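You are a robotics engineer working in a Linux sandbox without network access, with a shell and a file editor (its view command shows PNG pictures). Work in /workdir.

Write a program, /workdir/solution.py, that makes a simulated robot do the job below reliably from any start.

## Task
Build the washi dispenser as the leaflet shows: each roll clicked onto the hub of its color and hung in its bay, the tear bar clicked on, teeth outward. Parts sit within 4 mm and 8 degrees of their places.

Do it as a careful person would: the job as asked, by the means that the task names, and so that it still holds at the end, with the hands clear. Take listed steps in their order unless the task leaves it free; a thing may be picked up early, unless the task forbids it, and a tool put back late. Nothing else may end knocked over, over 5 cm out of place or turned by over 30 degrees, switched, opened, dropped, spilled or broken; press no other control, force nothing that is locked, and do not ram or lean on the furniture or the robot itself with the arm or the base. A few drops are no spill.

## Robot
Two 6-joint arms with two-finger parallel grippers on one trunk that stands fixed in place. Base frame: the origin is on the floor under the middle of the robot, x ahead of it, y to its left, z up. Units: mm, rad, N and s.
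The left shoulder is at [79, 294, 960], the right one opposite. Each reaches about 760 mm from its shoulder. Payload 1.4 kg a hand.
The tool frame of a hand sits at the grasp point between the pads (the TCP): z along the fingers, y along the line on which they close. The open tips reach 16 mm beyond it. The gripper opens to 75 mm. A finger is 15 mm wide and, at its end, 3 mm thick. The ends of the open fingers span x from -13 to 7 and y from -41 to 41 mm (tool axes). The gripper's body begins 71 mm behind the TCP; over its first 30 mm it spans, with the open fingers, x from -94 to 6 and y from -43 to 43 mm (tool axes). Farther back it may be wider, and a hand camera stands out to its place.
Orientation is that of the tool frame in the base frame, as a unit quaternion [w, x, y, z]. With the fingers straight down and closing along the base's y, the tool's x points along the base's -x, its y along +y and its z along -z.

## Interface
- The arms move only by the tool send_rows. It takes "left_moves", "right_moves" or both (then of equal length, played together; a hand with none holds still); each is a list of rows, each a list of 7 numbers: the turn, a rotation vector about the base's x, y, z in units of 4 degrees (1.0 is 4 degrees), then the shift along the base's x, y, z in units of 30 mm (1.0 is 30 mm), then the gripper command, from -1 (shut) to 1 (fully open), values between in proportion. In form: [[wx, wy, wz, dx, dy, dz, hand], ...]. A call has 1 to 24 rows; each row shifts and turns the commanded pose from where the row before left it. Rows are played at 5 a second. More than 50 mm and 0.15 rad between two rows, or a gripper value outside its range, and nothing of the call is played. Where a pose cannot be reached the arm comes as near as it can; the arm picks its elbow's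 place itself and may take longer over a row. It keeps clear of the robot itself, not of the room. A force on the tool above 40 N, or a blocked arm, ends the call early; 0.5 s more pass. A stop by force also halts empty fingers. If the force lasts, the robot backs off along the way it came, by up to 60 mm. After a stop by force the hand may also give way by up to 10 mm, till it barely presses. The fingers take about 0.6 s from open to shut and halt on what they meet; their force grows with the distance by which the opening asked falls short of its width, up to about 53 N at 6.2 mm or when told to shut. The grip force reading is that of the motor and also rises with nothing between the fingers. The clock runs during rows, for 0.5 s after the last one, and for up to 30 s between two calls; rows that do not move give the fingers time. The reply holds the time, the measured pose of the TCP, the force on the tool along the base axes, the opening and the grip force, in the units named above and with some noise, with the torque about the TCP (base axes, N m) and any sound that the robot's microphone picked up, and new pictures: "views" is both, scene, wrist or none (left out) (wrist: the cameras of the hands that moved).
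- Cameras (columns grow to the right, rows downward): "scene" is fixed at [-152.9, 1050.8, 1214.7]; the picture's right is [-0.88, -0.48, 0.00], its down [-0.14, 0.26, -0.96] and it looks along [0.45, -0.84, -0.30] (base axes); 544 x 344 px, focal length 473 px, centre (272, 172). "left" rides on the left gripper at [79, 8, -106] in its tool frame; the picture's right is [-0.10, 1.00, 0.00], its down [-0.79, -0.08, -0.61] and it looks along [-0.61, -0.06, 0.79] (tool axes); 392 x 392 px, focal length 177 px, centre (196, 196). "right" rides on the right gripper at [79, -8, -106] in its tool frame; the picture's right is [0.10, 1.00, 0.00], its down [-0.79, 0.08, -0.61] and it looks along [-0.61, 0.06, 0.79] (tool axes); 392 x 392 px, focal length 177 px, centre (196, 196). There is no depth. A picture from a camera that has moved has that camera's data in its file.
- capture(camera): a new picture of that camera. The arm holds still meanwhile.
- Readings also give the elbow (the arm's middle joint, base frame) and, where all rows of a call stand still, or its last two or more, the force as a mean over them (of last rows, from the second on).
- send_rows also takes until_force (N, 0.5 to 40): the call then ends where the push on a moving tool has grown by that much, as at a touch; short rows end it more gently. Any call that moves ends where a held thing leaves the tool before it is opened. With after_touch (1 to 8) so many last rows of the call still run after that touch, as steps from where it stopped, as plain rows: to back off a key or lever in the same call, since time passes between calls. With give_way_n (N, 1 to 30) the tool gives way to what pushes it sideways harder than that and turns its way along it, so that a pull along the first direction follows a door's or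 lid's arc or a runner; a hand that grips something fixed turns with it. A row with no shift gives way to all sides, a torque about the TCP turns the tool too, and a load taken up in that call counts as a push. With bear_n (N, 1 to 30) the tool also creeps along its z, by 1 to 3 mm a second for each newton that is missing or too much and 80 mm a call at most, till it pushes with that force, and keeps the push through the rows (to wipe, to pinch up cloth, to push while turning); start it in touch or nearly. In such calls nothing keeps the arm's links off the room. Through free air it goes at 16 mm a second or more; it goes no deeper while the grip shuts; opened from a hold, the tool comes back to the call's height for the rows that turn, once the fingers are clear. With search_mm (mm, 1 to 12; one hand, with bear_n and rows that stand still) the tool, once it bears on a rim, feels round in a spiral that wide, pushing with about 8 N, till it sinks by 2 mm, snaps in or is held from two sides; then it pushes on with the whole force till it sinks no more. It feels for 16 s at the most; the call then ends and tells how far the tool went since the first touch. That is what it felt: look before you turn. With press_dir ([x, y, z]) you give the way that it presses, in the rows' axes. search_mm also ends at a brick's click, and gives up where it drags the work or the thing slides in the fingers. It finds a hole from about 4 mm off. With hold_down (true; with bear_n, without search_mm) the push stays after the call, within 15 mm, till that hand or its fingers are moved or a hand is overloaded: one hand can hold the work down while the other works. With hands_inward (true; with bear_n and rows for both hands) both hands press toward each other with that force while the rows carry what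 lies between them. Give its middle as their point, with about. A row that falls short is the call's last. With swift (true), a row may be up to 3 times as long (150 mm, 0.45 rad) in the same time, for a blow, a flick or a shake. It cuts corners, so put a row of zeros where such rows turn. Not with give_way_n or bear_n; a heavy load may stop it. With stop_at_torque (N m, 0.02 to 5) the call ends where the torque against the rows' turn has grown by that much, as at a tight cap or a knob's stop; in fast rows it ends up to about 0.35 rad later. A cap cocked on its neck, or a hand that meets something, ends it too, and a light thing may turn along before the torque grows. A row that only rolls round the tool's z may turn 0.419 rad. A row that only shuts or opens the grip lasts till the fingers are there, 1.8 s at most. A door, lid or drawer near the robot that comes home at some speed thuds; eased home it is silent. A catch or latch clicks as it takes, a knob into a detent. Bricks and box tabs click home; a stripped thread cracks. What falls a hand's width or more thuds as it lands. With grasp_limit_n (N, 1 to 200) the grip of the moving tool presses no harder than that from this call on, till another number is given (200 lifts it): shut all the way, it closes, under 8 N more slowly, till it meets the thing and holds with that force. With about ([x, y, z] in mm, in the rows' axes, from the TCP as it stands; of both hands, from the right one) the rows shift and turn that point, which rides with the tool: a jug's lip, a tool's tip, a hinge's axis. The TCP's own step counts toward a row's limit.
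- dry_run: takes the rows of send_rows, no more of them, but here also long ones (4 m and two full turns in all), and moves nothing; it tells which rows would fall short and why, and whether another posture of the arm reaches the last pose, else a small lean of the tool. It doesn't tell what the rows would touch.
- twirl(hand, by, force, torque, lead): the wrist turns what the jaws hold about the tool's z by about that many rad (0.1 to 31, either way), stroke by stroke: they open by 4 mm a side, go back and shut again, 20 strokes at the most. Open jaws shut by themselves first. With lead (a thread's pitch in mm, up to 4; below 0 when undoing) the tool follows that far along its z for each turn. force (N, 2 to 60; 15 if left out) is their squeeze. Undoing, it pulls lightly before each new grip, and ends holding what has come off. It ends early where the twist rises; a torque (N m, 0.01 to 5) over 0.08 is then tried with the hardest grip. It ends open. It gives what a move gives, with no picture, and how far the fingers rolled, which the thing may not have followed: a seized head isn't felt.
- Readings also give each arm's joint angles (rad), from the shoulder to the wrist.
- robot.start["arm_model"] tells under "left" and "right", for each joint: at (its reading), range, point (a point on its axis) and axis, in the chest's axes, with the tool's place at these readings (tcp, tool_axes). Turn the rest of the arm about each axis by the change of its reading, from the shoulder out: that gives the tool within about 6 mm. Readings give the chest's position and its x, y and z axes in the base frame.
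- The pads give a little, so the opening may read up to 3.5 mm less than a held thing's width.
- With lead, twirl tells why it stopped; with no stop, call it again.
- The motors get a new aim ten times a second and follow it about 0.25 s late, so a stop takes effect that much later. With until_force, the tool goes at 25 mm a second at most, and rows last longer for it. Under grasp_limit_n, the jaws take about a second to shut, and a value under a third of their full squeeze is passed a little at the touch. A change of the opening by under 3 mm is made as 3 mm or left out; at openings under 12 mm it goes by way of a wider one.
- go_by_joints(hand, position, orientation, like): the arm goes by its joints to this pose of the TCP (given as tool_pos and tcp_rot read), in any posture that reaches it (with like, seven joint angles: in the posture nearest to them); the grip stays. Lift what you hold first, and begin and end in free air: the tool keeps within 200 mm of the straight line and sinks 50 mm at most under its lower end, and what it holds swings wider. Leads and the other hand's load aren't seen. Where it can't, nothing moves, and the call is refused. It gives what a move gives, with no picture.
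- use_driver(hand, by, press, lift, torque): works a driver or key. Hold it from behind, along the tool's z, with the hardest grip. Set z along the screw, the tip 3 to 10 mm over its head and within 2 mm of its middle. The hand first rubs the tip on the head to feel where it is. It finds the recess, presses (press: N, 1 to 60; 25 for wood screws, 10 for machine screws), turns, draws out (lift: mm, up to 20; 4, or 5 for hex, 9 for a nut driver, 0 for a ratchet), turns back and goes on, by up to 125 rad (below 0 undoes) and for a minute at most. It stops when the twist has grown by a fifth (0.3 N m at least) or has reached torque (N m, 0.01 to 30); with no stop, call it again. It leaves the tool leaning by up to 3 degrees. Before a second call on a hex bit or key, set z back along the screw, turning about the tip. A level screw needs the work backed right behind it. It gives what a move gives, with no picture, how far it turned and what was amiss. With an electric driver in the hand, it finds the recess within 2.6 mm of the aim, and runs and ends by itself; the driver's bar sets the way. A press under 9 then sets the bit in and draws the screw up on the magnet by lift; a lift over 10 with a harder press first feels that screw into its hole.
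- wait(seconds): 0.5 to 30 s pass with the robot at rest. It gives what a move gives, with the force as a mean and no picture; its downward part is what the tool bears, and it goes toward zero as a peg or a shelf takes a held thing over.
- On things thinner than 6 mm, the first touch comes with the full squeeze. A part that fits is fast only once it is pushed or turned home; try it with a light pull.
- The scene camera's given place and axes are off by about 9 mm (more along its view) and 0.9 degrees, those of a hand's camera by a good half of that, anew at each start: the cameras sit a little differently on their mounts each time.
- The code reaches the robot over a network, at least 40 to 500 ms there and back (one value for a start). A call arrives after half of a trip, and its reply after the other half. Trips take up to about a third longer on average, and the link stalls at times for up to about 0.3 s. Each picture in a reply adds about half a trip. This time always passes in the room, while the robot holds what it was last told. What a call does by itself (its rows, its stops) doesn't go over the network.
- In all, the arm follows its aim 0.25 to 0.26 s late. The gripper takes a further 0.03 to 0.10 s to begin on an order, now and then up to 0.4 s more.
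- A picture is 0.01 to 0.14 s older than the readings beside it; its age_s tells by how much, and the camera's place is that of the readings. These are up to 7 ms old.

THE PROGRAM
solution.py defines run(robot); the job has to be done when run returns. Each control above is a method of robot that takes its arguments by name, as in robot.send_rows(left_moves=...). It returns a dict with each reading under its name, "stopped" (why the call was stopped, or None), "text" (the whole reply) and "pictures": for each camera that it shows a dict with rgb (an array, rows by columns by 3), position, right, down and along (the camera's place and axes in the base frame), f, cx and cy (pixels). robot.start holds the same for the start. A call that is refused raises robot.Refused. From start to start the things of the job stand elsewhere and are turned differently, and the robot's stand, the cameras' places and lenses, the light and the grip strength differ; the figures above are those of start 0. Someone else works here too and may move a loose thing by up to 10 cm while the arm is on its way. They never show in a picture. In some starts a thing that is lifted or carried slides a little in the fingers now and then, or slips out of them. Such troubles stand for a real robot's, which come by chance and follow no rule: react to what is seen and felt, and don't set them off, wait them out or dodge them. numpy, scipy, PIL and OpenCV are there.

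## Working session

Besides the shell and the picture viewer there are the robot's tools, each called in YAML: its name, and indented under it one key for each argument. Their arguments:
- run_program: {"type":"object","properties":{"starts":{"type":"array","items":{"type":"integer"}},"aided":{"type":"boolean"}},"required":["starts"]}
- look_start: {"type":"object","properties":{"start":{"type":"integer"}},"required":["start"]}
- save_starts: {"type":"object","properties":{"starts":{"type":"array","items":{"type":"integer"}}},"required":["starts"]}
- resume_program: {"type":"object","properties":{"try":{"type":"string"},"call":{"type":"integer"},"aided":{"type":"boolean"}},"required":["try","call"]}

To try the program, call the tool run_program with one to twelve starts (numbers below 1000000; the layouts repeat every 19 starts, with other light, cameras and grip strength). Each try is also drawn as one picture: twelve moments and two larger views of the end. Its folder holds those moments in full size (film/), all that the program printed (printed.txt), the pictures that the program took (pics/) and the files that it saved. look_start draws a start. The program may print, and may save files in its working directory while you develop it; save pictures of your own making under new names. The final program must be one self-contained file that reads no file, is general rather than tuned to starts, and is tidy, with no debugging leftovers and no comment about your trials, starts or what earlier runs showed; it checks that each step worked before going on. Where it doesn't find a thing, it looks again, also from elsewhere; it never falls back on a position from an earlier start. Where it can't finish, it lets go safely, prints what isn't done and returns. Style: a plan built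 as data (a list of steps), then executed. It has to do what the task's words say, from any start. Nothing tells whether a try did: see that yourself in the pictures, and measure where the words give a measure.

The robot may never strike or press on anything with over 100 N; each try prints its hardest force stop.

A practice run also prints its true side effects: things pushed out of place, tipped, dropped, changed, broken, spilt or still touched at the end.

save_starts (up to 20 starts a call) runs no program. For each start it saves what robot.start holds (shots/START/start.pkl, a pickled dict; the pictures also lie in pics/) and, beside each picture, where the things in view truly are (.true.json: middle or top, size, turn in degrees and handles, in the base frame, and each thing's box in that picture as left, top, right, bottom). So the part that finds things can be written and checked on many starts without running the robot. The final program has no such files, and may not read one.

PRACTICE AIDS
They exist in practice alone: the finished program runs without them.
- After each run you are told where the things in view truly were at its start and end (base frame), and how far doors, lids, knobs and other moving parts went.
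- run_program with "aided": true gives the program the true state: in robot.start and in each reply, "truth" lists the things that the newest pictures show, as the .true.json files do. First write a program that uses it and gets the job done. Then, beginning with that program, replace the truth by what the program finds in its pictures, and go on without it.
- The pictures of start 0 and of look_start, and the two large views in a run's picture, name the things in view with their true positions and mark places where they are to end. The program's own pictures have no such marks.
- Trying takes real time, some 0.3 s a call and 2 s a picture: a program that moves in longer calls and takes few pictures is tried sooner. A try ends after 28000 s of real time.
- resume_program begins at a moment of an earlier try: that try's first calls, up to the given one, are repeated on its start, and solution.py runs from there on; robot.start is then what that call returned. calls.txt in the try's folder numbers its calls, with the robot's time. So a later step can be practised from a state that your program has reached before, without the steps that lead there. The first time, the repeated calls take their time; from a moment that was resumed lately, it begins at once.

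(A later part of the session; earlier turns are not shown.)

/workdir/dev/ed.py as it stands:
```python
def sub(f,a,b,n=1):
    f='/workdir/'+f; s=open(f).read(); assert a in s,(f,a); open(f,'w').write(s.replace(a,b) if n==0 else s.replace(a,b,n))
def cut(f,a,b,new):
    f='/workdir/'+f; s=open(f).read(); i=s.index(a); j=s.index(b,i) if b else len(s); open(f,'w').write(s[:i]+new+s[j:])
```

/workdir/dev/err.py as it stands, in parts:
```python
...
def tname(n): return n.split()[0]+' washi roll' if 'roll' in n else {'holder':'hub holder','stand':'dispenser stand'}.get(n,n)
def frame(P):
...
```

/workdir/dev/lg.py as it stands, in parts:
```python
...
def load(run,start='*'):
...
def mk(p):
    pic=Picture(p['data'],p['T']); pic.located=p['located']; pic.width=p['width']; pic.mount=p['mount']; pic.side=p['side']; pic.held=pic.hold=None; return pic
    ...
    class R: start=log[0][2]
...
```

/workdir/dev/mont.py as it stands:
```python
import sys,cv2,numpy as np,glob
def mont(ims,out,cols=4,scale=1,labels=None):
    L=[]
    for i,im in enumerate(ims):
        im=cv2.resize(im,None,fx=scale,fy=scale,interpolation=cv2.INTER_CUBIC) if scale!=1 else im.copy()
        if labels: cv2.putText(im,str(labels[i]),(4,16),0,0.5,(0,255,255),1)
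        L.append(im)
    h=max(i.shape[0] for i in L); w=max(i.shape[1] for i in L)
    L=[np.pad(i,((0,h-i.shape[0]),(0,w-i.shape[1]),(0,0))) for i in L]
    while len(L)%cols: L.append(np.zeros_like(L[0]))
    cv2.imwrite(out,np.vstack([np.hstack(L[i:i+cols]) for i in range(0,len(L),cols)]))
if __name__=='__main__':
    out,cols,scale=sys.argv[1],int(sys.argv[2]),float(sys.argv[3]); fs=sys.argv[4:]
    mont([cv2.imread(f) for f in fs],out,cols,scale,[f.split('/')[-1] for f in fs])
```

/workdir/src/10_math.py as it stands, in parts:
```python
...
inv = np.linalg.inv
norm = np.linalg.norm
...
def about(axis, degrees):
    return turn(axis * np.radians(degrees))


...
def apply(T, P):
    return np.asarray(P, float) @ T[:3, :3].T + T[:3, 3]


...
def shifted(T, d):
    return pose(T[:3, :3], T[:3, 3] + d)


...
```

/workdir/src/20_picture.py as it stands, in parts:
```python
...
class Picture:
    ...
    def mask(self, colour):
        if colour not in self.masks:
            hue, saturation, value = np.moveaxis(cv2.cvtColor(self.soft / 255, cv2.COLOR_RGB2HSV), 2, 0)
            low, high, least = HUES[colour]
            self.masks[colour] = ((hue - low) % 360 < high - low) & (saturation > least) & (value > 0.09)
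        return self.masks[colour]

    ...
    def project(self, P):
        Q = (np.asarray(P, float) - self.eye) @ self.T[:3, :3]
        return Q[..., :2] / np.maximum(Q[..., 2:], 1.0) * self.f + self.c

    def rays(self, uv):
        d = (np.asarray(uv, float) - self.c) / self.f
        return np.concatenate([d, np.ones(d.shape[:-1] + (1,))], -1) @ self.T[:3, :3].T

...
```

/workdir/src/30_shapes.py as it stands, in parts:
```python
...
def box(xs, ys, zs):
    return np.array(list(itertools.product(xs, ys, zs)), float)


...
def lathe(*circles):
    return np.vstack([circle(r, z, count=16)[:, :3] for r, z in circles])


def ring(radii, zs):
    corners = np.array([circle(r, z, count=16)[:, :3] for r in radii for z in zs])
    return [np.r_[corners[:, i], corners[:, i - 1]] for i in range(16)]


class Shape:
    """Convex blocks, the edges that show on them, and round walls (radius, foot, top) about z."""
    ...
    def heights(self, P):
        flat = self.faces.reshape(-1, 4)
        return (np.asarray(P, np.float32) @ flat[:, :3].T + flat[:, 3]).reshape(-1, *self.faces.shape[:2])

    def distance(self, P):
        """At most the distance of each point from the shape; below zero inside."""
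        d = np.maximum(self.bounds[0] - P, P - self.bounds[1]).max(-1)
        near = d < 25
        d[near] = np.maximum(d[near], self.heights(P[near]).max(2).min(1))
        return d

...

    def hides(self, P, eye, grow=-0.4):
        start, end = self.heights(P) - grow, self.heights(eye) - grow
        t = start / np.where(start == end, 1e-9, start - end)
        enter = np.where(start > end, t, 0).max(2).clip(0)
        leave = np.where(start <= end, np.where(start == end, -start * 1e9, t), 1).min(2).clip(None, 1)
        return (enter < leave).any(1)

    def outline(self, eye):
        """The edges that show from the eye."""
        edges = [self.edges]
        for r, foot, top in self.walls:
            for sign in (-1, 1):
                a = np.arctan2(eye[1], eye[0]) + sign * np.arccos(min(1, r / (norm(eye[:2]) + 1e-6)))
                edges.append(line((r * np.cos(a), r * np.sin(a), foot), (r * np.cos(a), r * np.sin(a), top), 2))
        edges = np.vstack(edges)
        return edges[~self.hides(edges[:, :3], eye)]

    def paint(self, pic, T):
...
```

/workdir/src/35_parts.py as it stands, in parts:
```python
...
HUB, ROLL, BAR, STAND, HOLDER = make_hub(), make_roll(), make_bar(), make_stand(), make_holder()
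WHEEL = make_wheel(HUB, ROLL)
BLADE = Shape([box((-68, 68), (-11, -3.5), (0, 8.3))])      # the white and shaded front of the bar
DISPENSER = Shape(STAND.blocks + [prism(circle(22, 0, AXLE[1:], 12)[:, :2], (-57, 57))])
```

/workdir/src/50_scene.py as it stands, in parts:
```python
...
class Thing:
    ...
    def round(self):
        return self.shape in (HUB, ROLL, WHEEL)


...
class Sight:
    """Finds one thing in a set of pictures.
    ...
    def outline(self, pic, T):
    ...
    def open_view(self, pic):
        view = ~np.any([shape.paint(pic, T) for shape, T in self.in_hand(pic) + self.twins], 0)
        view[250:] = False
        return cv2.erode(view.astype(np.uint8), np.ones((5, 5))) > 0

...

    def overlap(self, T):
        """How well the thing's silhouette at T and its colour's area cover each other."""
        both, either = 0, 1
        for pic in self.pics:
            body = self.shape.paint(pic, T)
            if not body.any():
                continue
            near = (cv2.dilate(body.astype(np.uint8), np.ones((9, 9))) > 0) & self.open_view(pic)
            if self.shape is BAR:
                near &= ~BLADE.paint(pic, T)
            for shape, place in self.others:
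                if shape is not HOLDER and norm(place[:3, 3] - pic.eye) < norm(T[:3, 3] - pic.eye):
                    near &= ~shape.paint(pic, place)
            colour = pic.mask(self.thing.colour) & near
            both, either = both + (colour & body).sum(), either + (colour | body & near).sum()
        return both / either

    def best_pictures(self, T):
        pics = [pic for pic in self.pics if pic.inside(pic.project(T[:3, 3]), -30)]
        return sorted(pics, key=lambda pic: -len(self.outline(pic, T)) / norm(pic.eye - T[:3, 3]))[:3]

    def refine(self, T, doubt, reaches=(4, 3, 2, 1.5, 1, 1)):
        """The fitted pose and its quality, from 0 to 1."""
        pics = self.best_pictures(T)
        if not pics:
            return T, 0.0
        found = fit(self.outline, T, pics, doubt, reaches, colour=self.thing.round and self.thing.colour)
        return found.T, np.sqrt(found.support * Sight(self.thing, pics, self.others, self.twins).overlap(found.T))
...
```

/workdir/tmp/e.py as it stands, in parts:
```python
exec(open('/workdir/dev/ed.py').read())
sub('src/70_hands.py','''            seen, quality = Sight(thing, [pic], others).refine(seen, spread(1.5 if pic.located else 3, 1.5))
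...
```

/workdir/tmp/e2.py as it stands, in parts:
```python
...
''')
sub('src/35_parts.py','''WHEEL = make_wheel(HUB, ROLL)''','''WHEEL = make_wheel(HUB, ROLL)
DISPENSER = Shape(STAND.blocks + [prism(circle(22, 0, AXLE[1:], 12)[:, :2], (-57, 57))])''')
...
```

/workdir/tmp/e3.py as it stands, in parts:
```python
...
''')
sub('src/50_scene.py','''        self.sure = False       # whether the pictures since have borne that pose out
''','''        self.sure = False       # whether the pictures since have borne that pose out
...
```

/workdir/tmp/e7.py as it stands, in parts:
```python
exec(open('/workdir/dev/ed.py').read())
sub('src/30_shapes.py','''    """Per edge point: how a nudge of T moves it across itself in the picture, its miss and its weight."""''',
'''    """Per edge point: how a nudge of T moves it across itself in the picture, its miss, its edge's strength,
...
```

```bash
cd /workdir; cat src/70_hands.py
```

```text
# ---------------------------------------------------------------- taking, passing and putting things

IN_THE_PADS = np.array([1, 0.2, 1, 0.01, 0.05, 0.01])     # doubt of a hold, in the tool's axes
SIDESTEPS = box(np.arange(-6, 6.1, 0.5), np.arange(-6, 6.1, 0.5), (0,))


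def squared(hold, meant):
    """A hold as the flat pads leave it: free to differ from the one meant only within their plane."""
    return nudged(meant, gap(hold, meant) * [1, 0, 1, 0, 1, 0])


class Hands:
    def __init__(self, bench):
        self.bench, self.planner = bench, Planner(bench)

    def grasp(self, arm, thing, grip):
        """Closes the fingers on a thing that lies still."""
        bench = self.bench
        bench.travel(arm, backed(thing.T @ grip.tool, 40), grip.opening)
        if not bench.confirm(thing, [arm.look()]):
            raise Trouble("the %s is not where it was" % thing.name)
        tool = thing.T @ grip.tool
        arm.settle(backed(tool, 22), 0.7)
        arm.go([tool, tool], step=8)
        if norm(gap(arm.tool, tool)[:3]) > 4:
            raise Trouble("something is in the way of the fingers")
        arm.settle(tool, 1.1, tries=2)
        dbg('at grip', gap(arm.tool, tool) / spread(1, 1), arm.force)
        self.close(arm, thing, grip)

    def close(self, arm, thing, grip):
        arm.grip(0, rest=5)
        dbg('closed', arm.width, grip.width, arm.reply[arm.side + '_grip_force'], arm.force)
        if not -4.5 < arm.width - grip.width < 2.5:
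            arm.grip(grip.opening)
            raise Trouble("the fingers did not close on the " + thing.name)

    def take(self, arm, thing, grip, riders=()):
        self.grasp(arm, thing, grip)
        for part in riders:
            part.T = None
        arm.bear(thing, squared(inv(arm.tool) @ thing.T @ grip.tool @ grip.hold, grip.hold))
        arm.go([raised(arm.tool, 16)], step=8)
        self.feel(arm, arm.look())

    def feel(self, arm, pic):
        """Measures how the load sits in the fingers; tells whether it has slid."""
        thing, was = arm.held, arm.hold
        if arm.width < 6:
            raise Trouble("the %s has slipped out" % thing.name)
        others = [(shape, inv(pic.tool) @ T) for shape, T in self.bench.lying()]
        sight = Sight(thing, [pic.placed(pic.mount)], others)
        hold, quality = sight.refine(arm.settled_hold, IN_THE_PADS)
        if quality < 0.6 or not alike(thing, hold, arm.settled_hold, 1.5, 3):
            edge_on = thing.round and abs(was[1, 2]) > 0.9      # then its distance hardly shows
            depth = unit(was[:3, 3] - pic.mount[:3, 3]) * (0.025 if edge_on else 0.004)
            tilts = (0,) if edge_on else (-0.3, 0, 0.3)
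            starts = [nudged(was, np.array([x, 0, z, 0, a, 0])) for x in (-7, 0, 7) for z in (-3, 4, 11) for a in tilts]
            tries = [sight.refine(T, 4 * IN_THE_PADS) for T in starts + [hold]]
            hold, quality = max([(hold, quality + 0.03)] + tries,
                                key=lambda found: found[1] - abs(gap(found[0], arm.settled_hold)[:3] @ depth))
        dbg('feel', thing.name, hold[:3, 3], gap(hold, was) / spread(1, 1), round(quality, 2), arm.width)
        note('feel', hold=hold, shape=thing.name)
        if quality < 0.4:
            raise Trouble("the %s does not show in the fingers" % thing.name)
        if not alike(thing, hold, arm.settled_hold, 1.5, 3):
            arm.settled_hold = hold
        arm.hold = hold
        return not alike(thing, hold, was, 2, 3)

    def release(self, arm, by=10):
        arm.held.T = arm.tool @ arm.hold
        arm.held = None
        arm.grip(min(FULL_OPENING, arm.width + by))
        arm.go([backed(arm.tool, 35)], step=12)

    def set_down(self, arm, takers):
        """Puts the load where one of the takers can get it; tells whether there was such a place."""
        thing, goal = arm.held, self.planner.resting_place(arm, takers)
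        if goal is None:
            return False
        self.bench.travel(arm, raised(goal, 20) @ inv(arm.hold))
        pic = arm.look()
        self.bench.review([pic])
        if not self.feel(arm, pic):
            self.land(arm, goal @ inv(arm.hold))
            self.bench.inspect(thing)
        return True

    def hand_over(self, giver, grips):
        """The other hand takes the load by one of these grips; tells whether there was a way to."""
        bench, taker, thing = self.bench, self.bench.other(giver), giver.held
        T, grip = self.planner.meeting_place(giver, grips)
        if grip is None:
            return False
        bench.travel(giver, T @ inv(giver.hold))
        if self.feel(giver, giver.look()):
            return True
        bench.travel(taker, backed(giver.tool @ giver.hold @ grip.tool, 45), grip.opening, share=True)
        seen = giver.tool @ giver.hold
        for back in (22, 0):
            pic = taker.look()
            others = bench.lying() + [(fingers(round(giver.width)), giver.tool)]
            found, quality = Sight(thing, [pic], others).refine(seen, spread(1.5 if pic.located else 3, 1.5))
            dbg('offered', pic.located, gap(found, giver.tool @ giver.hold) / spread(1, 1), round(quality, 2))
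            note('offered', T=found, shape=thing.name)
            seen = found if quality > 0.33 else seen
            taker.settle(backed(seen @ grip.tool, back), 0.8)
        self.close(taker, thing, grip)
        taker.bear(thing, squared(inv(taker.tool) @ seen, grip.hold))
        giver.held = None
        giver.grip(giver.width + 11)
        giver.go([backed(giver.tool, 45)], step=12)
        bench.park(giver)
        self.feel(taker, taker.look())
        return True

    def bring(self, thing, base, places):
        """Gets the thing into a hand, and a hold, by which it can go to one of these places on the base."""
        bench, planner, onto = self.bench, self.planner, base if base.round else None
        for _ in range(7):
            goals = [base.T @ place for place in places]
            ready = planner.ready_grips(thing, goals, onto)
            if not any(ready.values()):
                raise Trouble("the place for the %s is out of reach" % thing.name)
            if not bench.bearer(thing):
                detours = {arm: [g._replace(cost=5 + 0.3 * g.cost + 2 * (not ready[bench.other(arm)] and thing.round))
                                 for g in all_grips(thing)] for arm in ready}
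                arm, grip = planner.choose(thing, {arm: ready[arm] + detours[arm] for arm in ready})
                if arm is None:
                    raise Trouble("no hand can get at the " + thing.name)
                self.take(arm, thing, grip)
            arm = bench.bearer(thing)
            other = bench.other(arm)
            like = [g for g in ready[arm] if norm(gap(inv(arm.hold), g.tool)[:3]) < 14 or thing.round]
            if any(arm.hold[:3, 2] @ g.hold[:3, 2] > 0.97 for g in like) and planner.best_goal(
                    arm, thing, arm.hold, arm.width, goals, onto)[1] > UNFIT:
                return arm
            upright = FROM_ABOVE[thing.shape]
            if not (self.set_down(arm, ready) or thing.round and self.hand_over(arm, ready[other])
                    or self.set_down(arm, {other: upright}) or thing.round and self.hand_over(arm, upright)):
                raise Trouble("the %s cannot be got into a better hold" % thing.name)
        raise Trouble("the %s cannot be got into the right hold" % thing.name)

    def align(self, arm, base, places, high, low):
        """Holds the load just above one of the places on the base; returns the tool's pose at that place."""
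        bench, thing, place = self.bench, arm.held, None
        for _ in range(7):
            fresh = place is None
            if fresh:
                goal, rating = self.planner.best_goal(arm, thing, arm.hold, arm.width, [base.T @ p for p in places],
                                                      base if base.round else None)
                if rating < UNFIT:
                    raise Trouble("the %s has slid too far in the fingers" % thing.name)
                place = inv(base.T) @ goal
                dbg('goal', thing.name, round(rating, 2), place[:3, 3], 'tool z', (goal @ inv(arm.hold))[:3, 2])
                bench.travel(arm, raised(goal, high) @ inv(arm.hold))
            pic = arm.look()
            slid = self.feel(arm, pic)
            if (fresh or not base.round) and not bench.confirm(base, [pic]):
                raise Trouble("the %s is not where it was" % base.name)
            T = base.T @ place @ inv(arm.hold)
            miss = gap(arm.tool @ arm.hold, raised(base.T @ place, low))
            dbg('above', pic.located, miss / spread(1, 1))
            if slid:
                place = None
                continue
            if fresh or norm(miss / [1, 1, 3, 0.03, 0.03, 0.012]) > 1:
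                arm.settle(raised(T, low))
            if not fresh and norm(miss / spread(3, 2)) < 1:
                return T
        raise Trouble("the %s cannot be held steady over its place" % thing.name)

    def land(self, arm, T):
        """Sets the load on the mat, with the tool at T."""
        arm.settle(raised(T, 12), 1.5)
        for level in (7, 3, -1):
            arm.go([raised(T, level)] * 2, step=5)
            dbg('land', round(level), gap(arm.tool, T) / spread(1, 1), arm.force)
            if arm.tool[2, 3] > T[2, 3] + level + 3.3:
                break
        if arm.tool[2, 3] > T[2, 3] + 7:
            raise Trouble("something lies under the " + arm.held.name)
        self.release(arm, 13)

    def insert(self, arm, way, top, bottom, seated, play=np.eye(3)):
        """Takes the tool down through the poses way(level), till the load is under the level seated.

        Where the load catches, it is lifted and tried at the likeliest spot beside. Play holds, as columns,
        the half axes of the area within which it goes in. Returns the tool's pose at level zero."""
        def goes_in(offset):
            return 0.95 / (1 + norm((SIDESTEPS - offset) @ inv(play).T, axis=1) ** 4)

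        chance, offset, level, catches = np.exp(-norm(SIDESTEPS, axis=1)), np.zeros(3), top, 0
        while level > bottom:
            level = max(bottom, level - 4)
            arm.go([shifted(way(level), offset)] * 2, step=5)
            height = arm.tool[2, 3] - way(0)[2, 3]
            dbg('lower', round(level), gap(arm.tool, shifted(way(height), -Z * height)) / spread(1, 1), arm.force)
            if height < level + 3.3:
                continue
            if height < seated:
                break
            catches += 1
            if catches == 10:
                arm.go([way(top)], step=6)
                raise Trouble("the %s does not go in" % arm.held.name)
            chance *= 1 - goes_in(gap(arm.tool, way(height))[:3])
            level = height + 3.5
            arm.go([shifted(way(level), offset)], step=5)
            offset = max(SIDESTEPS, key=lambda spot: goes_in(spot) @ chance)
            dbg('CATCH', arm.held.name, round(height, 1), 'next', offset)
            arm.settle(shifted(way(level), offset), 0.4)
        return shifted(way(0), offset)

    def press(self, arm, T):
        """Pushes the load down, harder and harder, till it is heard to snap home."""
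        for depth in range(6, 31, 3):
            heard = arm.snapped
            if not arm.follow([raised(T, -depth)] * 3, step=5) or heard:
                break
            dbg('press', depth, gap(arm.tool, T) / spread(1, 1), arm.force)
        arm.go([T], step=6)
        if not arm.snapped:
            raise Trouble("the %s did not click home" % arm.held.name)

    def recover(self):
        """After trouble: notes what has slipped out, and gets the hands clear of the work."""
        for arm in sorted(self.bench.arms, key=lambda arm: bool(arm.held)):
            arm.grip(arm.opening, rest=2)
            if arm.held and arm.width < 6:
                arm.held.T, arm.held.sure, arm.held.missing = arm.tool @ arm.hold, False, True
                arm.held.T[2, 3], arm.held = 15, None
            if not arm.held and arm.opening == 0:
                arm.grip(min(FULL_OPENING, arm.width + 10))
            if arm not in self.bench.parked and arm.tool[2, 3] < 110:
                way = self.bench.way_up(arm, arm.tool, arm.tool[2, 3] + 30) if arm.held else None
                arm.follow(way or [backed(arm.tool, 40)], step=10)
```

```bash
cd /workdir; cat src/80_job.py; cat dev/rec.py; cat dev/lg.py
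```

```text
# ---------------------------------------------------------------- the job

SEATS = [pose(p=p) for p in box((-HOLE, HOLE), (-HOLE, HOLE), (SEAT,))]
TRIES = 7

Step = namedtuple("Step", "text work done arguments")


class Job:
    def __init__(self, robot):
        self.bench = Bench(robot)
        self.hands = Hands(self.bench)
        self.bar_clicked = self.checked = False

    def find_parts(self):
        for thing in self.bench.things:
            if thing.missing:
                self.bench.inspect(thing)

    def parts_found(self):
        return not any(thing.missing for thing in self.bench.things)

    def look_for(self, thing):
        """Makes sure where a thing is, with no other thing left in a hand."""
        self.empty_hands(but=thing)
        if not self.bench.bearer(thing):
            self.bench.inspect(thing)

    def empty_hands(self, but=None):
        for arm in self.bench.arms:
            if arm.held and arm.held is not but:
                self.put_aside(arm)

    def put_aside(self, arm):
        if arm.held is self.bench.stand:
            return self.let_go(arm)
        upright = FROM_ABOVE[arm.held.shape]
        for _ in range(4):
            if arm.held and not self.hands.set_down(arm, {taker: upright for taker in self.bench.arms}):
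                self.hands.hand_over(arm, upright)
                arm = self.bench.other(arm)

    # ---- the stand

    def place_stand(self, part):
        """Sets the stand elsewhere if the work on it is at the end of the arms' reach or it bars the way to a part."""
        bench, planner, stand = self.bench, self.hands.planner, self.bench.stand
        for moves_left in (2, 1, 0):
            if bench.bearer(stand):
                self.let_go(bench.bearer(stand))
            if not stand.sure:
                bench.inspect(stand)
            if not moves_left:
                return
            room = planner.stand_room(stand.T[None])[0]
            barred = [thing for thing in (part, bench.bar) if not planner.leaves_free(stand.T, thing)]
            dbg('stand room', room, [thing.name for thing in barred])
            wishes = [(parts, least_room) for wanted, parts, least_room in (
                (barred or room < GOOD_REACH, [part, bench.bar], GOOD_REACH),
                (room < GOOD_REACH, [part], min(room + 0.2, GOOD_REACH)),
                (part in barred, [part], min(room, GOOD_REACH) - 0.05),
                (part in barred, [part], -np.inf)) if wanted]
            if not wishes:
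                return
            arm, grip = planner.choose(stand, {arm: stand_grips() for arm in bench.arms if not arm.held})
            places = (planner.better_stand_place(arm, grip, *wish) for wish in wishes if arm)
            place = next((place for place in places if place is not None), None)
            if place is None:
                return
            self.carry_stand(arm, grip, place)

    def carry_stand(self, arm, grip, place):
        bench, hands, stand = self.bench, self.hands, self.bench.stand
        riders = list(filter(bench.at_home, bench.homes))
        hands.take(arm, stand, grip, riders)
        bench.travel(arm, raised(place, 14) @ inv(arm.hold))
        hands.feel(arm, arm.look())
        hands.land(arm, place @ inv(arm.hold))
        stand.T, stand.sure = place, False
        for part in riders:
            part.T = place @ bench.homes[part]

    # ---- hubs and rolls

    def elbow_room(self, p, colour):
        """The distance from a point to the nearest hub or roll of another colour."""
        return min(norm(p - thing.p) for thing in self.bench.things if thing.round and thing.colour != colour)

    def hub_seated(self, colour):
        hub, holder = self.bench.hubs[colour], self.bench.holder
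        return hub.shape is WHEEL or (hub.sure and not self.bench.bearer(hub) and self.elbow_room(hub.p, colour) > 42
                                      and any(alike(hub, hub.T, holder.T @ seat, 3, 4) for seat in SEATS))

    def seat_hub(self, colour):
        bench, hands, hub, holder = self.bench, self.hands, self.bench.hubs[colour], self.bench.holder
        self.place_stand(hub)
        if not holder.sure:
            bench.inspect(holder)
        self.look_for(hub)
        if self.hub_seated(colour):
            return
        middle = (bench.arms[0].shoulder + holder.p) / 2
        room = [self.elbow_room(apply(holder.T, seat[:3, 3]), colour) for seat in SEATS]
        ranks = [norm((holder.T @ seat)[:3, 3] - middle) / 4 - min(r, 65) for seat, r in zip(SEATS, room)]
        seats = [SEATS[i] for i in np.argsort(ranks) if room[i] > 44]
        if not seats:
            raise Trouble("no hole of the holder is free")
        arm = hands.bring(hub, holder, seats)
        T = hands.align(arm, holder, seats, 16, 9)
        hands.insert(arm, functools.partial(raised, T), 9, -2, 2.4)
        hands.release(arm, 13)
        bench.inspect(hub)
        if not self.hub_seated(colour):
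            raise Trouble("the %s does not stand in the holder" % hub.name)

    def roll_clicked(self, colour):
        return self.bench.hubs[colour].shape is WHEEL

    def click_roll(self, colour):
        bench, hands, hub, roll = self.bench, self.hands, self.bench.hubs[colour], self.bench.rolls[colour]
        self.place_stand(roll)
        self.look_for(roll)
        arm = hands.bring(roll, hub, [np.eye(4)])
        T = hands.align(arm, hub, [np.eye(4)], 45, 26)
        arm.snapped = False
        T = hands.insert(arm, functools.partial(raised, T), 26, -2, 3.5, 1.5 * np.eye(3))
        hands.press(arm, T)
        bench.things.remove(roll)
        hub.name, hub.shape, arm.held = colour + " roll on its hub", WHEEL, hub
        arm.go([raised(T, 20)], step=6)
        hands.feel(arm, arm.look())

    def wheel_hung(self, colour):
        return self.bench.at_home(self.bench.hubs[colour])

    def hang_wheel(self, colour):
        bench, hands, wheel, stand = self.bench, self.hands, self.bench.hubs[colour], self.bench.stand
        self.place_stand(wheel)
        self.look_for(wheel)
        if self.wheel_hung(colour):
            return
        places = [raised(bench.homes[wheel], up) for up in (4, 6, 8, 10, 12)]
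        arm = hands.bring(wheel, stand, places)
        T = hands.align(arm, stand, places, 42, 35)
        axle = (T @ arm.hold)[2, 3]

        def way(level):
            """The flange comes to its divider first, so the wheel keeps to the other side till that is in."""
            return shifted(raised(T, level), stand.T[:3, 0] * np.interp(axle + level, (62, 65), (-0.6, 1.2)))

        arm.settle(way(78 - axle))
        hands.insert(arm, way, 78 - axle, 0, DIVIDER_TOP - 1 - axle, stand.T[:3, :3] * [1.5, 3.5, 1])
        hands.release(arm, 9)
        wheel.T = stand.T @ bench.homes[wheel]
        pics = bench.close_ups(stand)
        if not (bench.confirm(stand, pics) and bench.confirm(wheel, pics) and self.wheel_hung(colour)):
            bench.inspect(wheel)
        if not self.wheel_hung(colour):
            raise Trouble("the %s does not hang in its bay" % wheel.name)

    # ---- the tear bar

    def bar_fitted(self):
        return self.bar_clicked and self.bench.at_home(self.bench.bar)

    def fit_bar(self):
        bench, hands, bar, stand = self.bench, self.hands, self.bench.bar, self.bench.stand
        self.place_stand(bar)
        self.look_for(bar)
        if self.bar_fitted():
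            return
        arm = hands.bring(bar, stand, [bench.homes[bar]])
        T = hands.align(arm, stand, [bench.homes[bar]], 17, 11)
        arm.snapped = False
        T = hands.insert(arm, functools.partial(raised, T), 11, -2, 3.3)
        hands.press(arm, T)
        self.bar_clicked = True
        hands.release(arm)
        bar.T = stand.T @ bench.homes[bar]

    # ---- the end

    def check_all(self):
        bench = self.bench
        pics = bench.inspect(bench.stand)
        for part in bench.homes:
            if not bench.confirm(part, pics):
                bench.inspect(part)
            dbg('final', part.name, apply(inv(bench.stand.T), part.p) - bench.homes[part][:3, 3], bench.at_home(part))
        self.checked = all(map(bench.at_home, bench.homes))

    def all_checked(self):
        return self.checked

    def finish(self):
        """Lets go of whatever is still held, and takes both hands away."""
        self.attempt(self.empty_hands)
        for arm in self.bench.arms:
            if arm.held:
                self.attempt(self.let_go, arm)
        for arm in sorted(self.bench.arms, key=lambda arm: arm in self.bench.parked):
            self.attempt(self.bench.park, arm)

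    def let_go(self, arm):
        lowest = apply(arm.tool @ arm.hold, arm.held.shape.corners)[:, 2].min()
        arm.follow([raised(arm.tool, -lowest)], step=5, until_force=8)
        arm.held.sure = False
        self.hands.release(arm)

    def attempt(self, action, *arguments):
        try:
            action(*arguments)
        except (Trouble, self.bench.arms[0].robot.Refused) as trouble:
            print("Trouble:", trouble)
            dbg('TROUBLE', trouble)
            self.hands.recover()


def make_plan():
    plan = [Step("find the parts", Job.find_parts, Job.parts_found, ())]
    for colour in COLOURS:
        plan += [Step("stand the %s hub in the holder" % colour, Job.seat_hub, Job.hub_seated, (colour,)),
                 Step("click the %s roll onto its hub" % colour, Job.click_roll, Job.roll_clicked, (colour,)),
                 Step("hang the %s roll in its bay" % colour, Job.hang_wheel, Job.wheel_hung, (colour,))]
    return plan + [Step("click the tear bar on", Job.fit_bar, Job.bar_fitted, ()),
                   Step("check the dispenser", Job.check_all, Job.all_checked, ())]


def run(robot):
    """Always works on the first step of the plan that is not seen to be done."""
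    job, plan, failures = Job(robot), make_plan(), Counter()
    for _ in range(5 * len(plan)):
        step = next((step for step in plan if not step.done(job, *step.arguments)), None)
        if step is None or failures[step] == TRIES:
            break
        dbg('STEP', step.text, job.bench.arms[0].reply['time_s'])
        job.hands.planner.variety = min(failures[step], 2)
        if failures[step] in (3, 5):
            job.attempt(job.empty_hands)
        job.attempt(step.work, job, *step.arguments)
        failures[step] += not step.done(job, *step.arguments)
    job.finish()
    if step is None:
        print("The dispenser is built.")
    else:
        print("Not done:", "; ".join(step.text for step in plan[plan.index(step):]))


# ---- development recorder
import pickle as _pk, traceback as _tb
np.set_printoptions(precision=2, suppress=True, linewidth=200)
_LOG = []
class _Rec:
    def __init__(s, r):
        s._r = r; s.start = r.start; s.Refused = r.Refused; _LOG.append(('start', {}, r.start))
    def __getattr__(s, name):
        f = getattr(s._r, name)
        def g(**kw):
            r = f(**kw); _LOG.append((name, kw, r))
            extra = {k: v for k, v in r.items() if v is not None and not any(w in k for w in ('tool_pos', 'tcp_rot', 'wrist_', '_width', 'grip_force', 'joint angles', 'elbow', 'chest', 'time_s', 'text', 'pictures', 'truth', 'mean force', 'mean torque', 'joints allow', 'taken'))}
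            if extra: dbg('EXTRA', extra)
            return r
        return g
_out = open('dbg.txt', 'w')
def dbg(*a): print('c%d' % sum(not n.startswith('note') for n, _, _ in _LOG[1:]), *a, file=_out, flush=True)
def note(tag, **kw): _LOG.append(('note:' + tag, kw, {}))
_look = Arm.look
def _look2(s, *a, **k):
    pic = _look(s, *a, **k); note('pic', side=s.side, T=pic.T, located=pic.located, mount=s.mount, reading=s.reading, width=s.width, model=s.model, to_base=s.to_base, things=[(t.name, t.T) for b in _B for t in b.things]); return pic
Arm.look = _look2
_B = []
_init = Bench.__init__
def _init2(s, r): _init(s, r); _B.append(s)
Bench.__init__ = _init2
_run = run
def run(robot):
    try: _run(_Rec(robot))
    except Exception: dbg(_tb.format_exc()); print(_tb.format_exc()[-300:])
    finally: _pk.dump(_LOG, open('log.pkl', 'wb'))
import pickle,sys,glob
sys.path.insert(0,'/workdir/dev')
from mont import mont
for _f in sorted(glob.glob('/workdir/src/*.py')): exec(compile(open(_f).read(),_f,'exec'))
def dbg(*a): print(*a)
def note(*a,**k): pass
np.set_printoptions(precision=2,suppress=True,linewidth=200)
def load(run,start='*'):
    d=glob.glob(f'/workdir/runs/{run:03d}_start{start}')[0]
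    log=pickle.load(open(d+'/log.pkl','rb')); P=[]; data=None; ncall=0; tr=None
    for n,kw,r in log:
        if n=='start': st=r
        elif not n.startswith('note'): ncall+=1
        if r.get('pictures'): data=r['pictures']; tr=r.get('truth')
        if n=='note:pic':
            d_=data[kw['side']] if kw['side'] in data else st['pictures'][kw['side']]
            P.append(dict(kw,data=d_,call=ncall,truth=tr))
    return log,P
def mk(p):
    pic=Picture(p['data'],p['T']); pic.located=p['located']; pic.width=p['width']; pic.mount=p['mount']; pic.side=p['side']; pic.held=pic.hold=None; return pic
def sheet(P,idx,out='/workdir/tmp/a.png',cols=5,scale=0.8,rows=(0,280)):
    mont([P[i]['data']['rgb'][rows[0]:rows[1],:,::-1] for i in idx],out,cols,scale,[f"{i} c{P[i]['call']} {P[i]['side'][0]} {'' if P[i]['located'] else 'NOLOC'}" for i in idx])

def truth_world(log,tr=None):
    allt=[t for n,kw,r in log for t in (r.get('truth') or [])]
    M=[t for t in allt if t['name']=='blue work mat'][0]; H=[t for t in allt if t['name']=='hub holder']
    yaw=M['yaw']+90
    if H: yaw=heading(np.array(H[0]['centre'])-M['centre'])-heading([40,205])
    Mi=inv(pose(about(Z,yaw),M['centre'][:2]+[748]))
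    return {t['name']:(apply(Mi,t['centre']),t.get('yaw',0)-yaw,t.get('tilt',0)) for t in (tr or allt)}
def relocate(P):
    out=[]
    for p in P:
        pic=mk(p)
        if not pic.located: MatFinder(pic).locate(spread(8,2))
        out.append(pic)
    return out
def overlay(pic,items,z=None,size=400,pad=8):
    uvs=[pic.project(apply(T,sh.outline(apply(inv(T),pic.eye))[:,:3])) for sh,T in items]; uv=np.vstack(uvs); uv=uv[pic.inside(uv,0)]
    if len(uv)==0: return np.zeros((10,10,3),np.uint8)
    x0,y0=(uv.min(0)-pad).clip(0).astype(int); x1,y1=(uv.max(0)+pad).astype(int); im=(255*(pic.rgb[y0:y1,x0:x1,::-1]/255.)**0.75).astype(np.uint8)
    z=z or size/max(im.shape[:2]); im=cv2.resize(im,None,fx=z,fy=z,interpolation=cv2.INTER_CUBIC)
    for u,v in uv: cv2.circle(im,(int(((u-x0+.5)*z-.5)*16),int(((v-y0+.5)*z-.5)*16)),14,(255,255,0),-1,cv2.LINE_AA,4)
    return im
import inspect
def tune(make,free,sets,reaches=(2,1.5,1,1,1,1),**par):
    """sets: list of (pics, T, doubt, others). Joint fit of shape parameters and poses."""
    par={**{k:v.default for k,v in inspect.signature(make).parameters.items()},**par}; Ts=[s[1] for s in sets]; nf=len(free)
    for reach in reaches:
        sh=make(**par); alt=[make(**{**par,k:par[k]+1e-4}) for k in free]; A=[];B=[];S=[]
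        for i,(pics,_,doubt,others) in enumerate(sets):
            T=Ts[i]
            for pic in pics:
                eye=apply(inv(T),pic.eye); E=Sight(Thing('','',sh),pics,others).outline(pic,T)
                def raw(s):
                    h=s.hides; s.hides=lambda P,e:np.zeros(len(P),bool); o=s.outline(eye); del s.hides; return o
                full=raw(sh); key={tuple(r):j for j,r in enumerate(full)}
                W=apply(T,E[:,:3]); E=E[pic.inside(pic.project(W),4)&((W-pic.eye)@pic.T[:3,2]>15)]
                if not len(E): continue
                idx=[key[tuple(r)] for r in E]; rows=edge_rows(pic,E,T,reach); J=np.zeros((len(E),nf+6*len(sets))); J[:,nf+6*i:nf+6*i+6]=rows[:,:6]
                for k,a in enumerate(alt):
                    r=raw(a)
                    if len(r)==len(full): J[:,k]=(((r[idx,:3]-E[:,:3])/1e-4@T[:3,:3].T)*rows[:,:3]).sum(1)
                    else: print('count changed',free[k])
                A.append(J);B.append(rows[:,6]);S.append(rows[:,7])
        A=np.vstack(A);B=np.concatenate(B);S=np.concatenate(S); pr=np.diag(np.concatenate([np.full(nf,2.)]+[s[2] for s in sets])**-2.); x=np.zeros(A.shape[1])
        for sc in (reach,reach/2,reach/3,reach/3):
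            w=10*S/(1+((B-A@x)/sc)**2)**2; x=np.linalg.solve(A.T@(A*w[:,None])+pr,A.T@(w*B))
        for k,n in enumerate(free): par[n]+=x[k]
        Ts=[nudged(T,x[nf+6*i:nf+6*i+6]) for i,T in enumerate(Ts)]
    print(make.__name__,{k:round(float(par[k]),2) for k in free},'support %.2f'%np.mean(S/(1+((B-A@x)/.6)**2)))
    return make(**par),Ts
def bench_at(log,P,i):
    class R: start=log[0][2]
    b=Bench(R)
    for a in b.arms:
        p=[p for p in P[:i+1] if p['side']==a.side][-1]; a.model=p['model']; a.reading=p['reading']
    T=dict(P[i]['things'])
    for t in b.things: t.T=T.get(t.name)
    return b
```

```bash
cd /workdir; cp -r src src_v2; cat > tmp/ed1.py <<'EOF'
exec(open('/workdir/dev/ed.py').read())
cut('src/30_shapes.py','    def hides(self, P, eye, grow=-0.4):','    def outline(self, eye):','''    def meets(self, A, B, grow=0.0):
        """At what share of each straight way from A to B the shape is first met; two if it never is."""
        start, end = self.heights(A) - grow, self.heights(B) - grow
        t = start / np.where(start == end, 1e-9, start - end)
        enter = np.where(start > end, t, 0).max(2).clip(0)
        leave = np.where(start <= end, np.where(start == end, -start * 1e9, t), 1).min(2).clip(None, 1)
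        return np.where(enter < leave, enter, 2).min(1)

    def hides(self, P, eye, grow=-0.4):
        return self.meets(P, eye, grow) < 1

''')
sub('src/35_parts.py','''BLADE = Shape([box((-68, 68), (-11, -3.5), (0, 8.3))])      # the white and shaded front of the bar
''','''OFF_COLOUR = {BAR: Shape([box((-68, 68), (-11, -3.5), (-1, 9))]),       # the blade and its shade
              ROLL: Shape([lathe((16.8, -8), (16.8, 8))]),              # the card core
              WHEEL: Shape(ring((13.8, 16.8), (7, 8)))}
''')
cut('src/50_scene.py','    def overlap(self, T):','    def best_pictures(self, T):','''    def overlap(self, T):
        """How well the thing's silhouette at T and its colour's area cover each other, where nothing hides them."""
        both, either, whole = 0, 1, 0
        for pic in self.pics:
            body = self.shape.paint(pic, T)
            near = (cv2.dilate(body.astype(np.uint8), np.ones((9, 9))) > 0) & self.open_view(pic)
            uv = np.argwhere(near)[::1 + near.sum() // 1500, ::-1]
            if not len(uv):
                continue
            ends = pic.eye + 900 * pic.rays(uv)
            depth = self.shape.meets(apply(inv(T), pic.eye), apply(inv(T), ends))
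            inside, shows = depth < 1, np.ones(len(uv), bool)
            if self.shape in OFF_COLOUR:
                shows = OFF_COLOUR[self.shape].distance(apply(inv(T), pic.eye + depth[:, None] * (ends - pic.eye))) > 0
            for shape, place in self.others:
                covered = shape.paint(pic, place)[uv[:, 1], uv[:, 0]] & shows
                if covered.any():
                    theirs = shape.meets(apply(inv(place), pic.eye), apply(inv(place), ends[covered]), 0.7)
                    behind = (shape in (STAND, HOLDER)) != (self.thing.colour == "wood")
                    shows[covered] = np.where(inside[covered], theirs > depth[covered] - 0.002, behind or theirs > 1)
            colour, weight = pic.mask(self.thing.colour)[uv[:, 1], uv[:, 0]], near.sum() / len(uv)
            both += weight * (shows & colour & inside).sum()
            either += weight * (shows & (colour | inside)).sum()
            whole += weight * inside.sum()
        return both / max(either, whole / 4)

''')
EOF
python3 tmp/ed1.py; cat dev/ed.py; cat dev/err.py; sed -n 1,60p dev/mock.py
```

```text
def sub(f,a,b,n=1):
    f='/workdir/'+f; s=open(f).read(); assert a in s,(f,a); open(f,'w').write(s.replace(a,b) if n==0 else s.replace(a,b,n))
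def cut(f,a,b,new):
    f='/workdir/'+f; s=open(f).read(); i=s.index(a); j=s.index(b,i) if b else len(s); open(f,'w').write(s[:i]+new+s[j:])
# compares estimates with the logged truth (aided runs)
exec(open('/workdir/dev/lg.py').read())
from collections import defaultdict
def tname(n): return n.split()[0]+' washi roll' if 'roll' in n else {'holder':'hub holder','stand':'dispenser stand'}.get(n,n)
def frame(P):
    A=[];B=[]; last={}
    for p,nx in zip(P,P[1:]):
        tr={t['name']:t for t in p['truth'] or []}; before=dict(p['things'])
        for n,T in nx['things']:
            if T is not None and tname(n) in tr and n!='tear bar' and (before.get(n) is None or not np.allclose(before[n],T)) and T[2,3]<20 and abs(T[2,2])>.9999:
                last[(n,tuple(tr[tname(n)]['centre']))]=T[:2,3]
    A=np.array(list(last.values())); B=np.array([k[1][:2] for k in last])
    f=lambda x:((B-x[:2])@about(Z,x[2])[:2,:2]-A).ravel()
    x=least_squares(f,[*np.median(B-A,0),0],loss='cauchy',f_scale=.5).x
    return inv(pose(about(Z,x[2]),[x[0],x[1],748])),np.median(abs(f(x))),len(A)
if __name__=='__main__':
  E=defaultdict(list)
  for d in sorted(glob.glob('/workdir/runs/%s_start*'%sys.argv[1])):
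    s=d.split('start')[-1]; log,P=load(int(d.split('/')[-1][:3]),s); F,res,n=frame(P); i=-1; mine=defaultdict(list)
    for nm,kw,r in log:
        if nm=='note:pic': i+=1
        if nm in('note:feel','note:offered'):
            p=P[i]; tr={t['name']:t for t in p['truth'] or []}; name=kw['shape']
            if tname(name) not in tr or name in('stand',): continue
            tool=p['T']@inv(p['mount']); est=tool@kw['hold'] if 'hold' in kw else kw['T']; c=est[:3,3]
            if name=='tear bar': c=apply(est,[0,-1.6,4.15])
            e=c-apply(F,tr[tname(name)]['centre']); k=name.split()[1] if 'on its' not in name else 'wheelF' if abs((inv(tool)@est)[1,2])>.9 else 'wheel'
            if nm=='note:offered': k='off-'+k
            if p['located']: E[k].append(np.r_[e@tool[:3,:3],e]); mine[k].append(np.r_[e@tool[:3,:3],p['side']=='left'])
    print(s,'frame %.2f %d'%(res,n),*['%s%s %s'%(k,'LR'[1-l],np.round(np.median(np.array(v)[np.array(v)[:,3]==l,:3],0),1).tolist()) for k,v in mine.items() if k in('hub','wheelF') for l in (0,1) if (np.array(v)[:,3]==l).sum()>2])
  for k,v in E.items(): v=np.array(v); print(k,len(v),'tool med',np.median(v[:,:3],0),'mad',1.48*np.median(abs(v-np.median(v,0)),0)[:3],'world med',np.median(v[:,3:],0),'max',abs(v[:,:3]).max(0))
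# kinematic stand-in for the robot with perfect perception: tests the planning logic only
import os; os.environ['OMP_NUM_THREADS']='1'; os.environ['OPENBLAS_NUM_THREADS']='1'
exec(open('/workdir/dev/lg.py').read())
cv2.setNumThreads(1)
import json,time,traceback,io,contextlib
OUT=[]
def dbg(*a): OUT.append('c%d '%W.calls+' '.join(map(str,a)).replace('np.float64',''))
def truth_of(s):
    tr={}
    for f in glob.glob(f'/workdir/shots/{s}/pics/*.true.json'):
        for t in json.load(open(f))['things']: tr[t['name']]=t
    return tr
class Obj:
    def __init__(s,name,colour,shape,T): s.name,s.colour,s.shape,s.T=name,colour,shape,T; s.on=None
class World:
    class Refused(Exception): pass
    def __init__(s,layout,seed,jitter=0,moves=0,slides=0,drops=0):
        s.rng=rng=np.random.default_rng(seed); s.start=pickle.load(open(f'/workdir/shots/{layout}/start.pkl','rb')); tr=truth_of(layout)
        M=tr.get('blue work mat') or dict(yaw=-90,centre=list(rough_mat_place(s.start)))
        s.place=pose(about(Z,M['yaw']+90),list(M['centre'][:2])+[748]); s.calls=0; s.hits=[]; s.events=[]
        s.objs=[Obj('holder','wood',HOLDER,pose(p=[40,205,0]))]; todo=[]
        for name,tn,colour,shape,area in [('stand','dispenser stand','wood',STAND,((-50,80),(-60,60))),('tear bar','tear bar','red',BAR,((120,150),(-220,0)))]+[(c+' hub',c+' hub',c,HUB,((-120,100),(50,320))) for c in COLOURS]+[(c+' roll',c+' washi roll',c,ROLL,((-130,100),(-310,50))) for c in COLOURS]:
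            o=Obj(name,colour,shape,None)
            if tn in tr and not jitter:
                c=np.array(tr[tn]['centre']); 
                if shape in (STAND,BAR): c[2]=748
                o.T=inv(s.place)@pose(about(Z,tr[tn]['yaw']),c); s.objs.append(o)
                if shape is HUB: o.T[2,3]=max(o.T[2,3],14.5)
            else: todo.append((o,area))
        for o,area in todo:
            while True:
                yaw=rng.choice([-90,90])+rng.uniform(-12,12) if o.shape is BAR else rng.uniform(-180,180)
                o.T=pose(about(Z,yaw),[rng.uniform(*area[0]),rng.uniform(*area[1]),-o.shape.bounds[0,2]])
                if s.free(o,o.T,20): break
            if o.shape is HUB and rng.random()<.3: o.T=s.tilted(o.T)
            s.objs.append(o)
        s.cmd={}; s.tool={}; s.open={}; s.held={}; s.chain={}
        for side in ('left','right'):
            w,x,y,z=s.start[side+'_tcp_rot']; s.cmd[side]=s.tool[side]=pose(Rotation.from_quat([x,y,z,w]).as_matrix(),s.start[side+'_tool_pos']); s.open[side]=75.; s.held[side]=None; s.chain[side]=Chain(s.start,side)
        s.when={k:set(rng.integers(25,450,n)) for k,n in (('move',moves),('slide',slides),('drop',drops))}; s.due=[]
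    def tilted(s,T):
        R=about(Z,s.rng.uniform(0,360))@about(Y,18); return pose(R,[*T[:2,3],-(HUB.corners@R.T)[:,2].min()])
    def free(s,o,T,gap_):
        P=apply(T,o.shape.skin)
        return (np.abs(P[:,:2])<MAT).all() and all(q.shape.distance(apply(inv(q.T),P)).min()>gap_ and o.shape.distance(apply(inv(T)@q.T,q.shape.skin)).min()>gap_ for q in s.objs if q is not o and not q.on)
    def get(s,thing): return next((o for o in s.objs if o.colour==thing.colour and (o.shape is thing.shape or {o.shape,thing.shape}=={HUB,WHEEL} and thing.shape is HUB and 0)),None)
    def put(s,o,T):
        for q in s.objs:
            if q.on is o: q.T=T@inv(o.T)@q.T
        o.T=T
    def home(s,o):
        st=s.objs[[q.name for q in s.objs].index('stand')]
        return st,st.T@(pose(p=RAIL) if o.shape is BAR else pose(about(Y,90),AXLE+X*BAY_PITCH*(COLOURS.index(o.colour)-1.5)))
    def support(s,o,T):
        "lowest z of the origin, and what it rests on"
        H=s.objs[0]
        if o.shape in (HUB,WHEEL) and T[2,2]>.98 and any(norm((H.T@k)[:2,3]-T[:2,3])<1.5 for k in SEATS): return SEAT,H
        if o.shape is ROLL:
            for q in s.objs:
                if q.shape is HUB and norm(q.T[:2,3]-T[:2,3])<2 and abs(T[2,2])>.99: return q.T[2,3],q
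```

```bash
cd /workdir; cat > dev/ovtest.py <<'EOF'
exec(open('/workdir/dev/err.py').read().split("if __name__")[0])
import time
BLADE = Shape([box((-68, 68), (-11, -3.5), (0, 8.3))])
def old(self, T):
    both, either = 0, 1
    for pic in self.pics:
        body = self.shape.paint(pic, T)
        if not body.any(): continue
        near = (cv2.dilate(body.astype(np.uint8), np.ones((9, 9))) > 0) & self.open_view(pic)
        if self.shape is BAR: near &= ~BLADE.paint(pic, T)
        for shape, place in self.others:
            if shape is not HOLDER and norm(place[:3, 3] - pic.eye) < norm(T[:3, 3] - pic.eye): near &= ~shape.paint(pic, place)
        colour = pic.mask(self.thing.colour) & near
        both, either = both + (colour & body).sum(), either + (colour | body & near).sum()
    return both / either
def things_at(p):
    out=[]
    for n,T in p['things']:
        sh=WHEEL if 'on its' in n else HUB if 'hub' in n else ROLL if 'roll' in n else {'holder':HOLDER,'stand':STAND,'tear bar':BAR}[n]
        t=Thing(n,n.split()[0] if sh in (WHEEL,HUB,ROLL) else 'red' if sh is BAR else 'wood',sh); t.T=T; out.append(t)
    return out
if __name__=='__main__':
  rng=np.random.default_rng(0)
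  for s in sys.argv[2].split(','):
    log,P=load(int(sys.argv[1]),s); F,_,_=frame(P); R=defaultdict(list); t0=time.time(); tn=0; n=0
    for i in range(12,len(P)-1,3):
        p=P[i]
        if not p['located'] or p['width']<70: continue
        pic=mk(p); th=[t for t in things_at(P[i+1]) if t.T is not None]; tr={t['name']:t for t in p['truth'] or []}
        for t in th:
            if tname(t.name) not in tr or norm((apply(F,tr[tname(t.name)]['centre'])-t.p)[:2])>3: continue
            S=Sight(t,[pic],[(o.shape,o.T) for o in th if o is not t])
            if not (pic.inside(pic.project(t.p),15) and len(S.outline(pic,t.T))>(0.15 if t.shape is WHEEL else .3)*len(t.shape.edges)): continue
            d=about(Z,rng.uniform(0,360))@X; k=t.name.split()[-1] if t.shape is not WHEEL else 'wheel'
            t1=time.time(); v=S.overlap(t.T); tn+=time.time()-t1; n+=1
            R[k].append([old(S,t.T),v,old(S,shifted(t.T,d*10)),S.overlap(shifted(t.T,d*10)),S.overlap(shifted(t.T,d*30))])
    print(s,'ms',round(1000*tn/n))
    for k,v in R.items(): v=np.array(v); print('  ',k,len(v),'old',np.percentile(v[:,0],[0,10,50]),'new',np.percentile(v[:,1],[0,10,50]),'off10 old',np.percentile(v[:,2],[50,90]),'new',np.percentile(v[:,3],[50,90]),'off30',np.percentile(v[:,4],[50,90]))
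EOF
python3 dev/ovtest.py 17 6,10 & python3 dev/ovtest.py 17 3,11 > tmp/o2.txt; wait; cat tmp/o2.txt
```

```text
6 ms 7
   holder 49 old [0.77 0.81 0.9 ] new [0.84 0.87 0.92] off10 old [0.81 0.87] new [0.81 0.88] off30 [0.67 0.79]
   hub 92 old [0.62 0.86 0.92] new [0.62 0.88 0.94] off10 old [0.53 0.59] new [0.53 0.58] off30 [0.09 0.18]
   stand 78 old [0.79 0.82 0.88] new [0.8  0.83 0.88] off10 old [0.75 0.81] new [0.75 0.81] off30 [0.58 0.7 ]
   roll 92 old [0.41 0.51 0.58] new [0.42 0.66 0.83] off10 old [0.31 0.48] new [0.27 0.56] off30 [0.12 0.23]
   wheel 68 old [0.25 0.33 0.5 ] new [0.61 0.64 0.77] off10 old [0.37 0.5 ] new [0.5  0.59] off30 [0.08 0.24]
   bar 64 old [0.17 0.4  0.62] new [0.67 0.72 0.83] off10 old [0.49 0.79] new [0.41 0.68] off30 [0.   0.32]
10 ms 6
   stand 75 old [0.76 0.85 0.9 ] new [0.84 0.87 0.94] off10 old [0.73 0.82] new [0.73 0.82] off30 [0.5  0.65]
   bar 93 old [0.   0.03 0.72] new [0.45 0.69 0.88] off10 old [0.32 0.84] new [0.42 0.74] off30 [0.02 0.44]
   roll 17 old [0.56 0.57 0.6 ] new [0.75 0.8  0.88] off10 old [0.27 0.34] new [0.21 0.36] off30 [0.12 0.19]
   holder 65 old [0.76 0.84 0.91] new [0.8  0.87 0.93] off10 old [0.82 0.88] new [0.82 0.88] off30 [0.65 0.75]
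   hub 16 old [0.46 0.77 0.86] new [0.48 0.8  0.89] off10 old [0.55 0.6 ] new [0.54 0.59] off30 [0.09 0.22]
   wheel 300 old [0.28 0.4  0.54] new [0.4  0.52 0.65] off10 old [0.35 0.5 ] new [0.39 0.55] off30 [0.09 0.24]
3 ms 9
   holder 10 old [0.79 0.8  0.91] new [0.82 0.83 0.93] off10 old [0.81 0.83] new [0.8  0.83] off30 [0.62 0.7 ]
   stand 9 old [0.87 0.9  0.95] new [0.92 0.93 0.96] off10 old [0.79 0.89] new [0.8  0.88] off30 [0.66 0.82]
   bar 11 old [0.48 0.5  0.61] new [0.78 0.8  0.83] off10 old [0.17 0.69] new [0.49 0.56] off30 [0.   0.16]
   hub 12 old [0.88 0.92 0.95] new [0.86 0.92 0.96] off10 old [0.57 0.59] new [0.57 0.59] off30 [0.11 0.13]
   roll 11 old [0.54 0.56 0.63] new [0.82 0.85 0.88] off10 old [0.26 0.38] new [0.18 0.37] off30 [0.11 0.15]
   wheel 16 old [0.5  0.52 0.63] new [0.71 0.74 0.8 ] off10 old [0.42 0.55] new [0.49 0.61] off30 [0.05 0.2 ]
11 ms 8
   holder 7 old [0.91 0.91 0.92] new [0.92 0.93 0.93] off10 old [0.83 0.87] new [0.84 0.87] off30 [0.74 0.77]
   stand 11 old [0.89 0.9  0.95] new [0.91 0.92 0.96] off10 old [0.8  0.87] new [0.8  0.86] off30 [0.65 0.75]
   bar 5 old [0.53 0.54 0.61] new [0.63 0.67 0.78] off10 old [0.26 0.54] new [0.32 0.55] off30 [0.   0.09]
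   hub 11 old [0.82 0.86 0.93] new [0.88 0.89 0.94] off10 old [0.57 0.75] new [0.56 0.74] off30 [0.1  0.22]
   roll 15 old [0.5  0.52 0.56] new [0.68 0.69 0.87] off10 old [0.3  0.37] new [0.28 0.35] off30 [0.12 0.17]
   wheel 17 old [0.57 0.57 0.7 ] new [0.66 0.69 0.78] off10 old [0.45 0.58] new [0.45 0.61] off30 [0.01 0.31]
```

```bash
cd /workdir; cat > tmp/t1.py <<'EOF'
exec(open('/workdir/dev/ovtest.py').read().rsplit("if __name__",1)[0])
log,P=load(17,10); out=[]
for i in range(40,len(P)-1,7):
    p=P[i]
    if not p['located'] or p['width']<70: continue
    pic=mk(p); th=[t for t in things_at(P[i+1]) if t.T is not None]
    for t in th:
        if t.shape is not WHEEL or abs(t.p[2]-40)>2: continue
        S=Sight(t,[pic],[(o.shape,o.T) for o in th if o is not t])
        if not (pic.inside(pic.project(t.p),25) and len(S.outline(pic,t.T))>0.15*len(t.shape.edges)): continue
        out.append((S.overlap(t.T),i,t,pic))
out.sort(key=lambda o:o[0]); ims=[];lab=[]
for v,i,t,pic in out[:24:4]:
    u,w=pic.project(t.p).astype(int); r=30
    a=pic.rgb[max(0,w-r):w+r,max(0,u-r):u+r,::-1]; m=pic.mask(t.colour)[max(0,w-r):w+r,max(0,u-r):u+r]; b=t.shape.paint(pic,t.T)[max(0,w-r):w+r,max(0,u-r):u+r]
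    c=np.dstack([m*0,m*200,b*200]).astype(np.uint8)
    ims+= [cv2.resize(x,(240,240),interpolation=cv2.INTER_NEAREST) for x in (a,c)]; lab+=['%s %.2f'%(t.colour,v),'']
mont(ims,'/workdir/tmp/a.png',4,1,lab)
EOF
python3 tmp/t1.py
```

```text
(no output)
```

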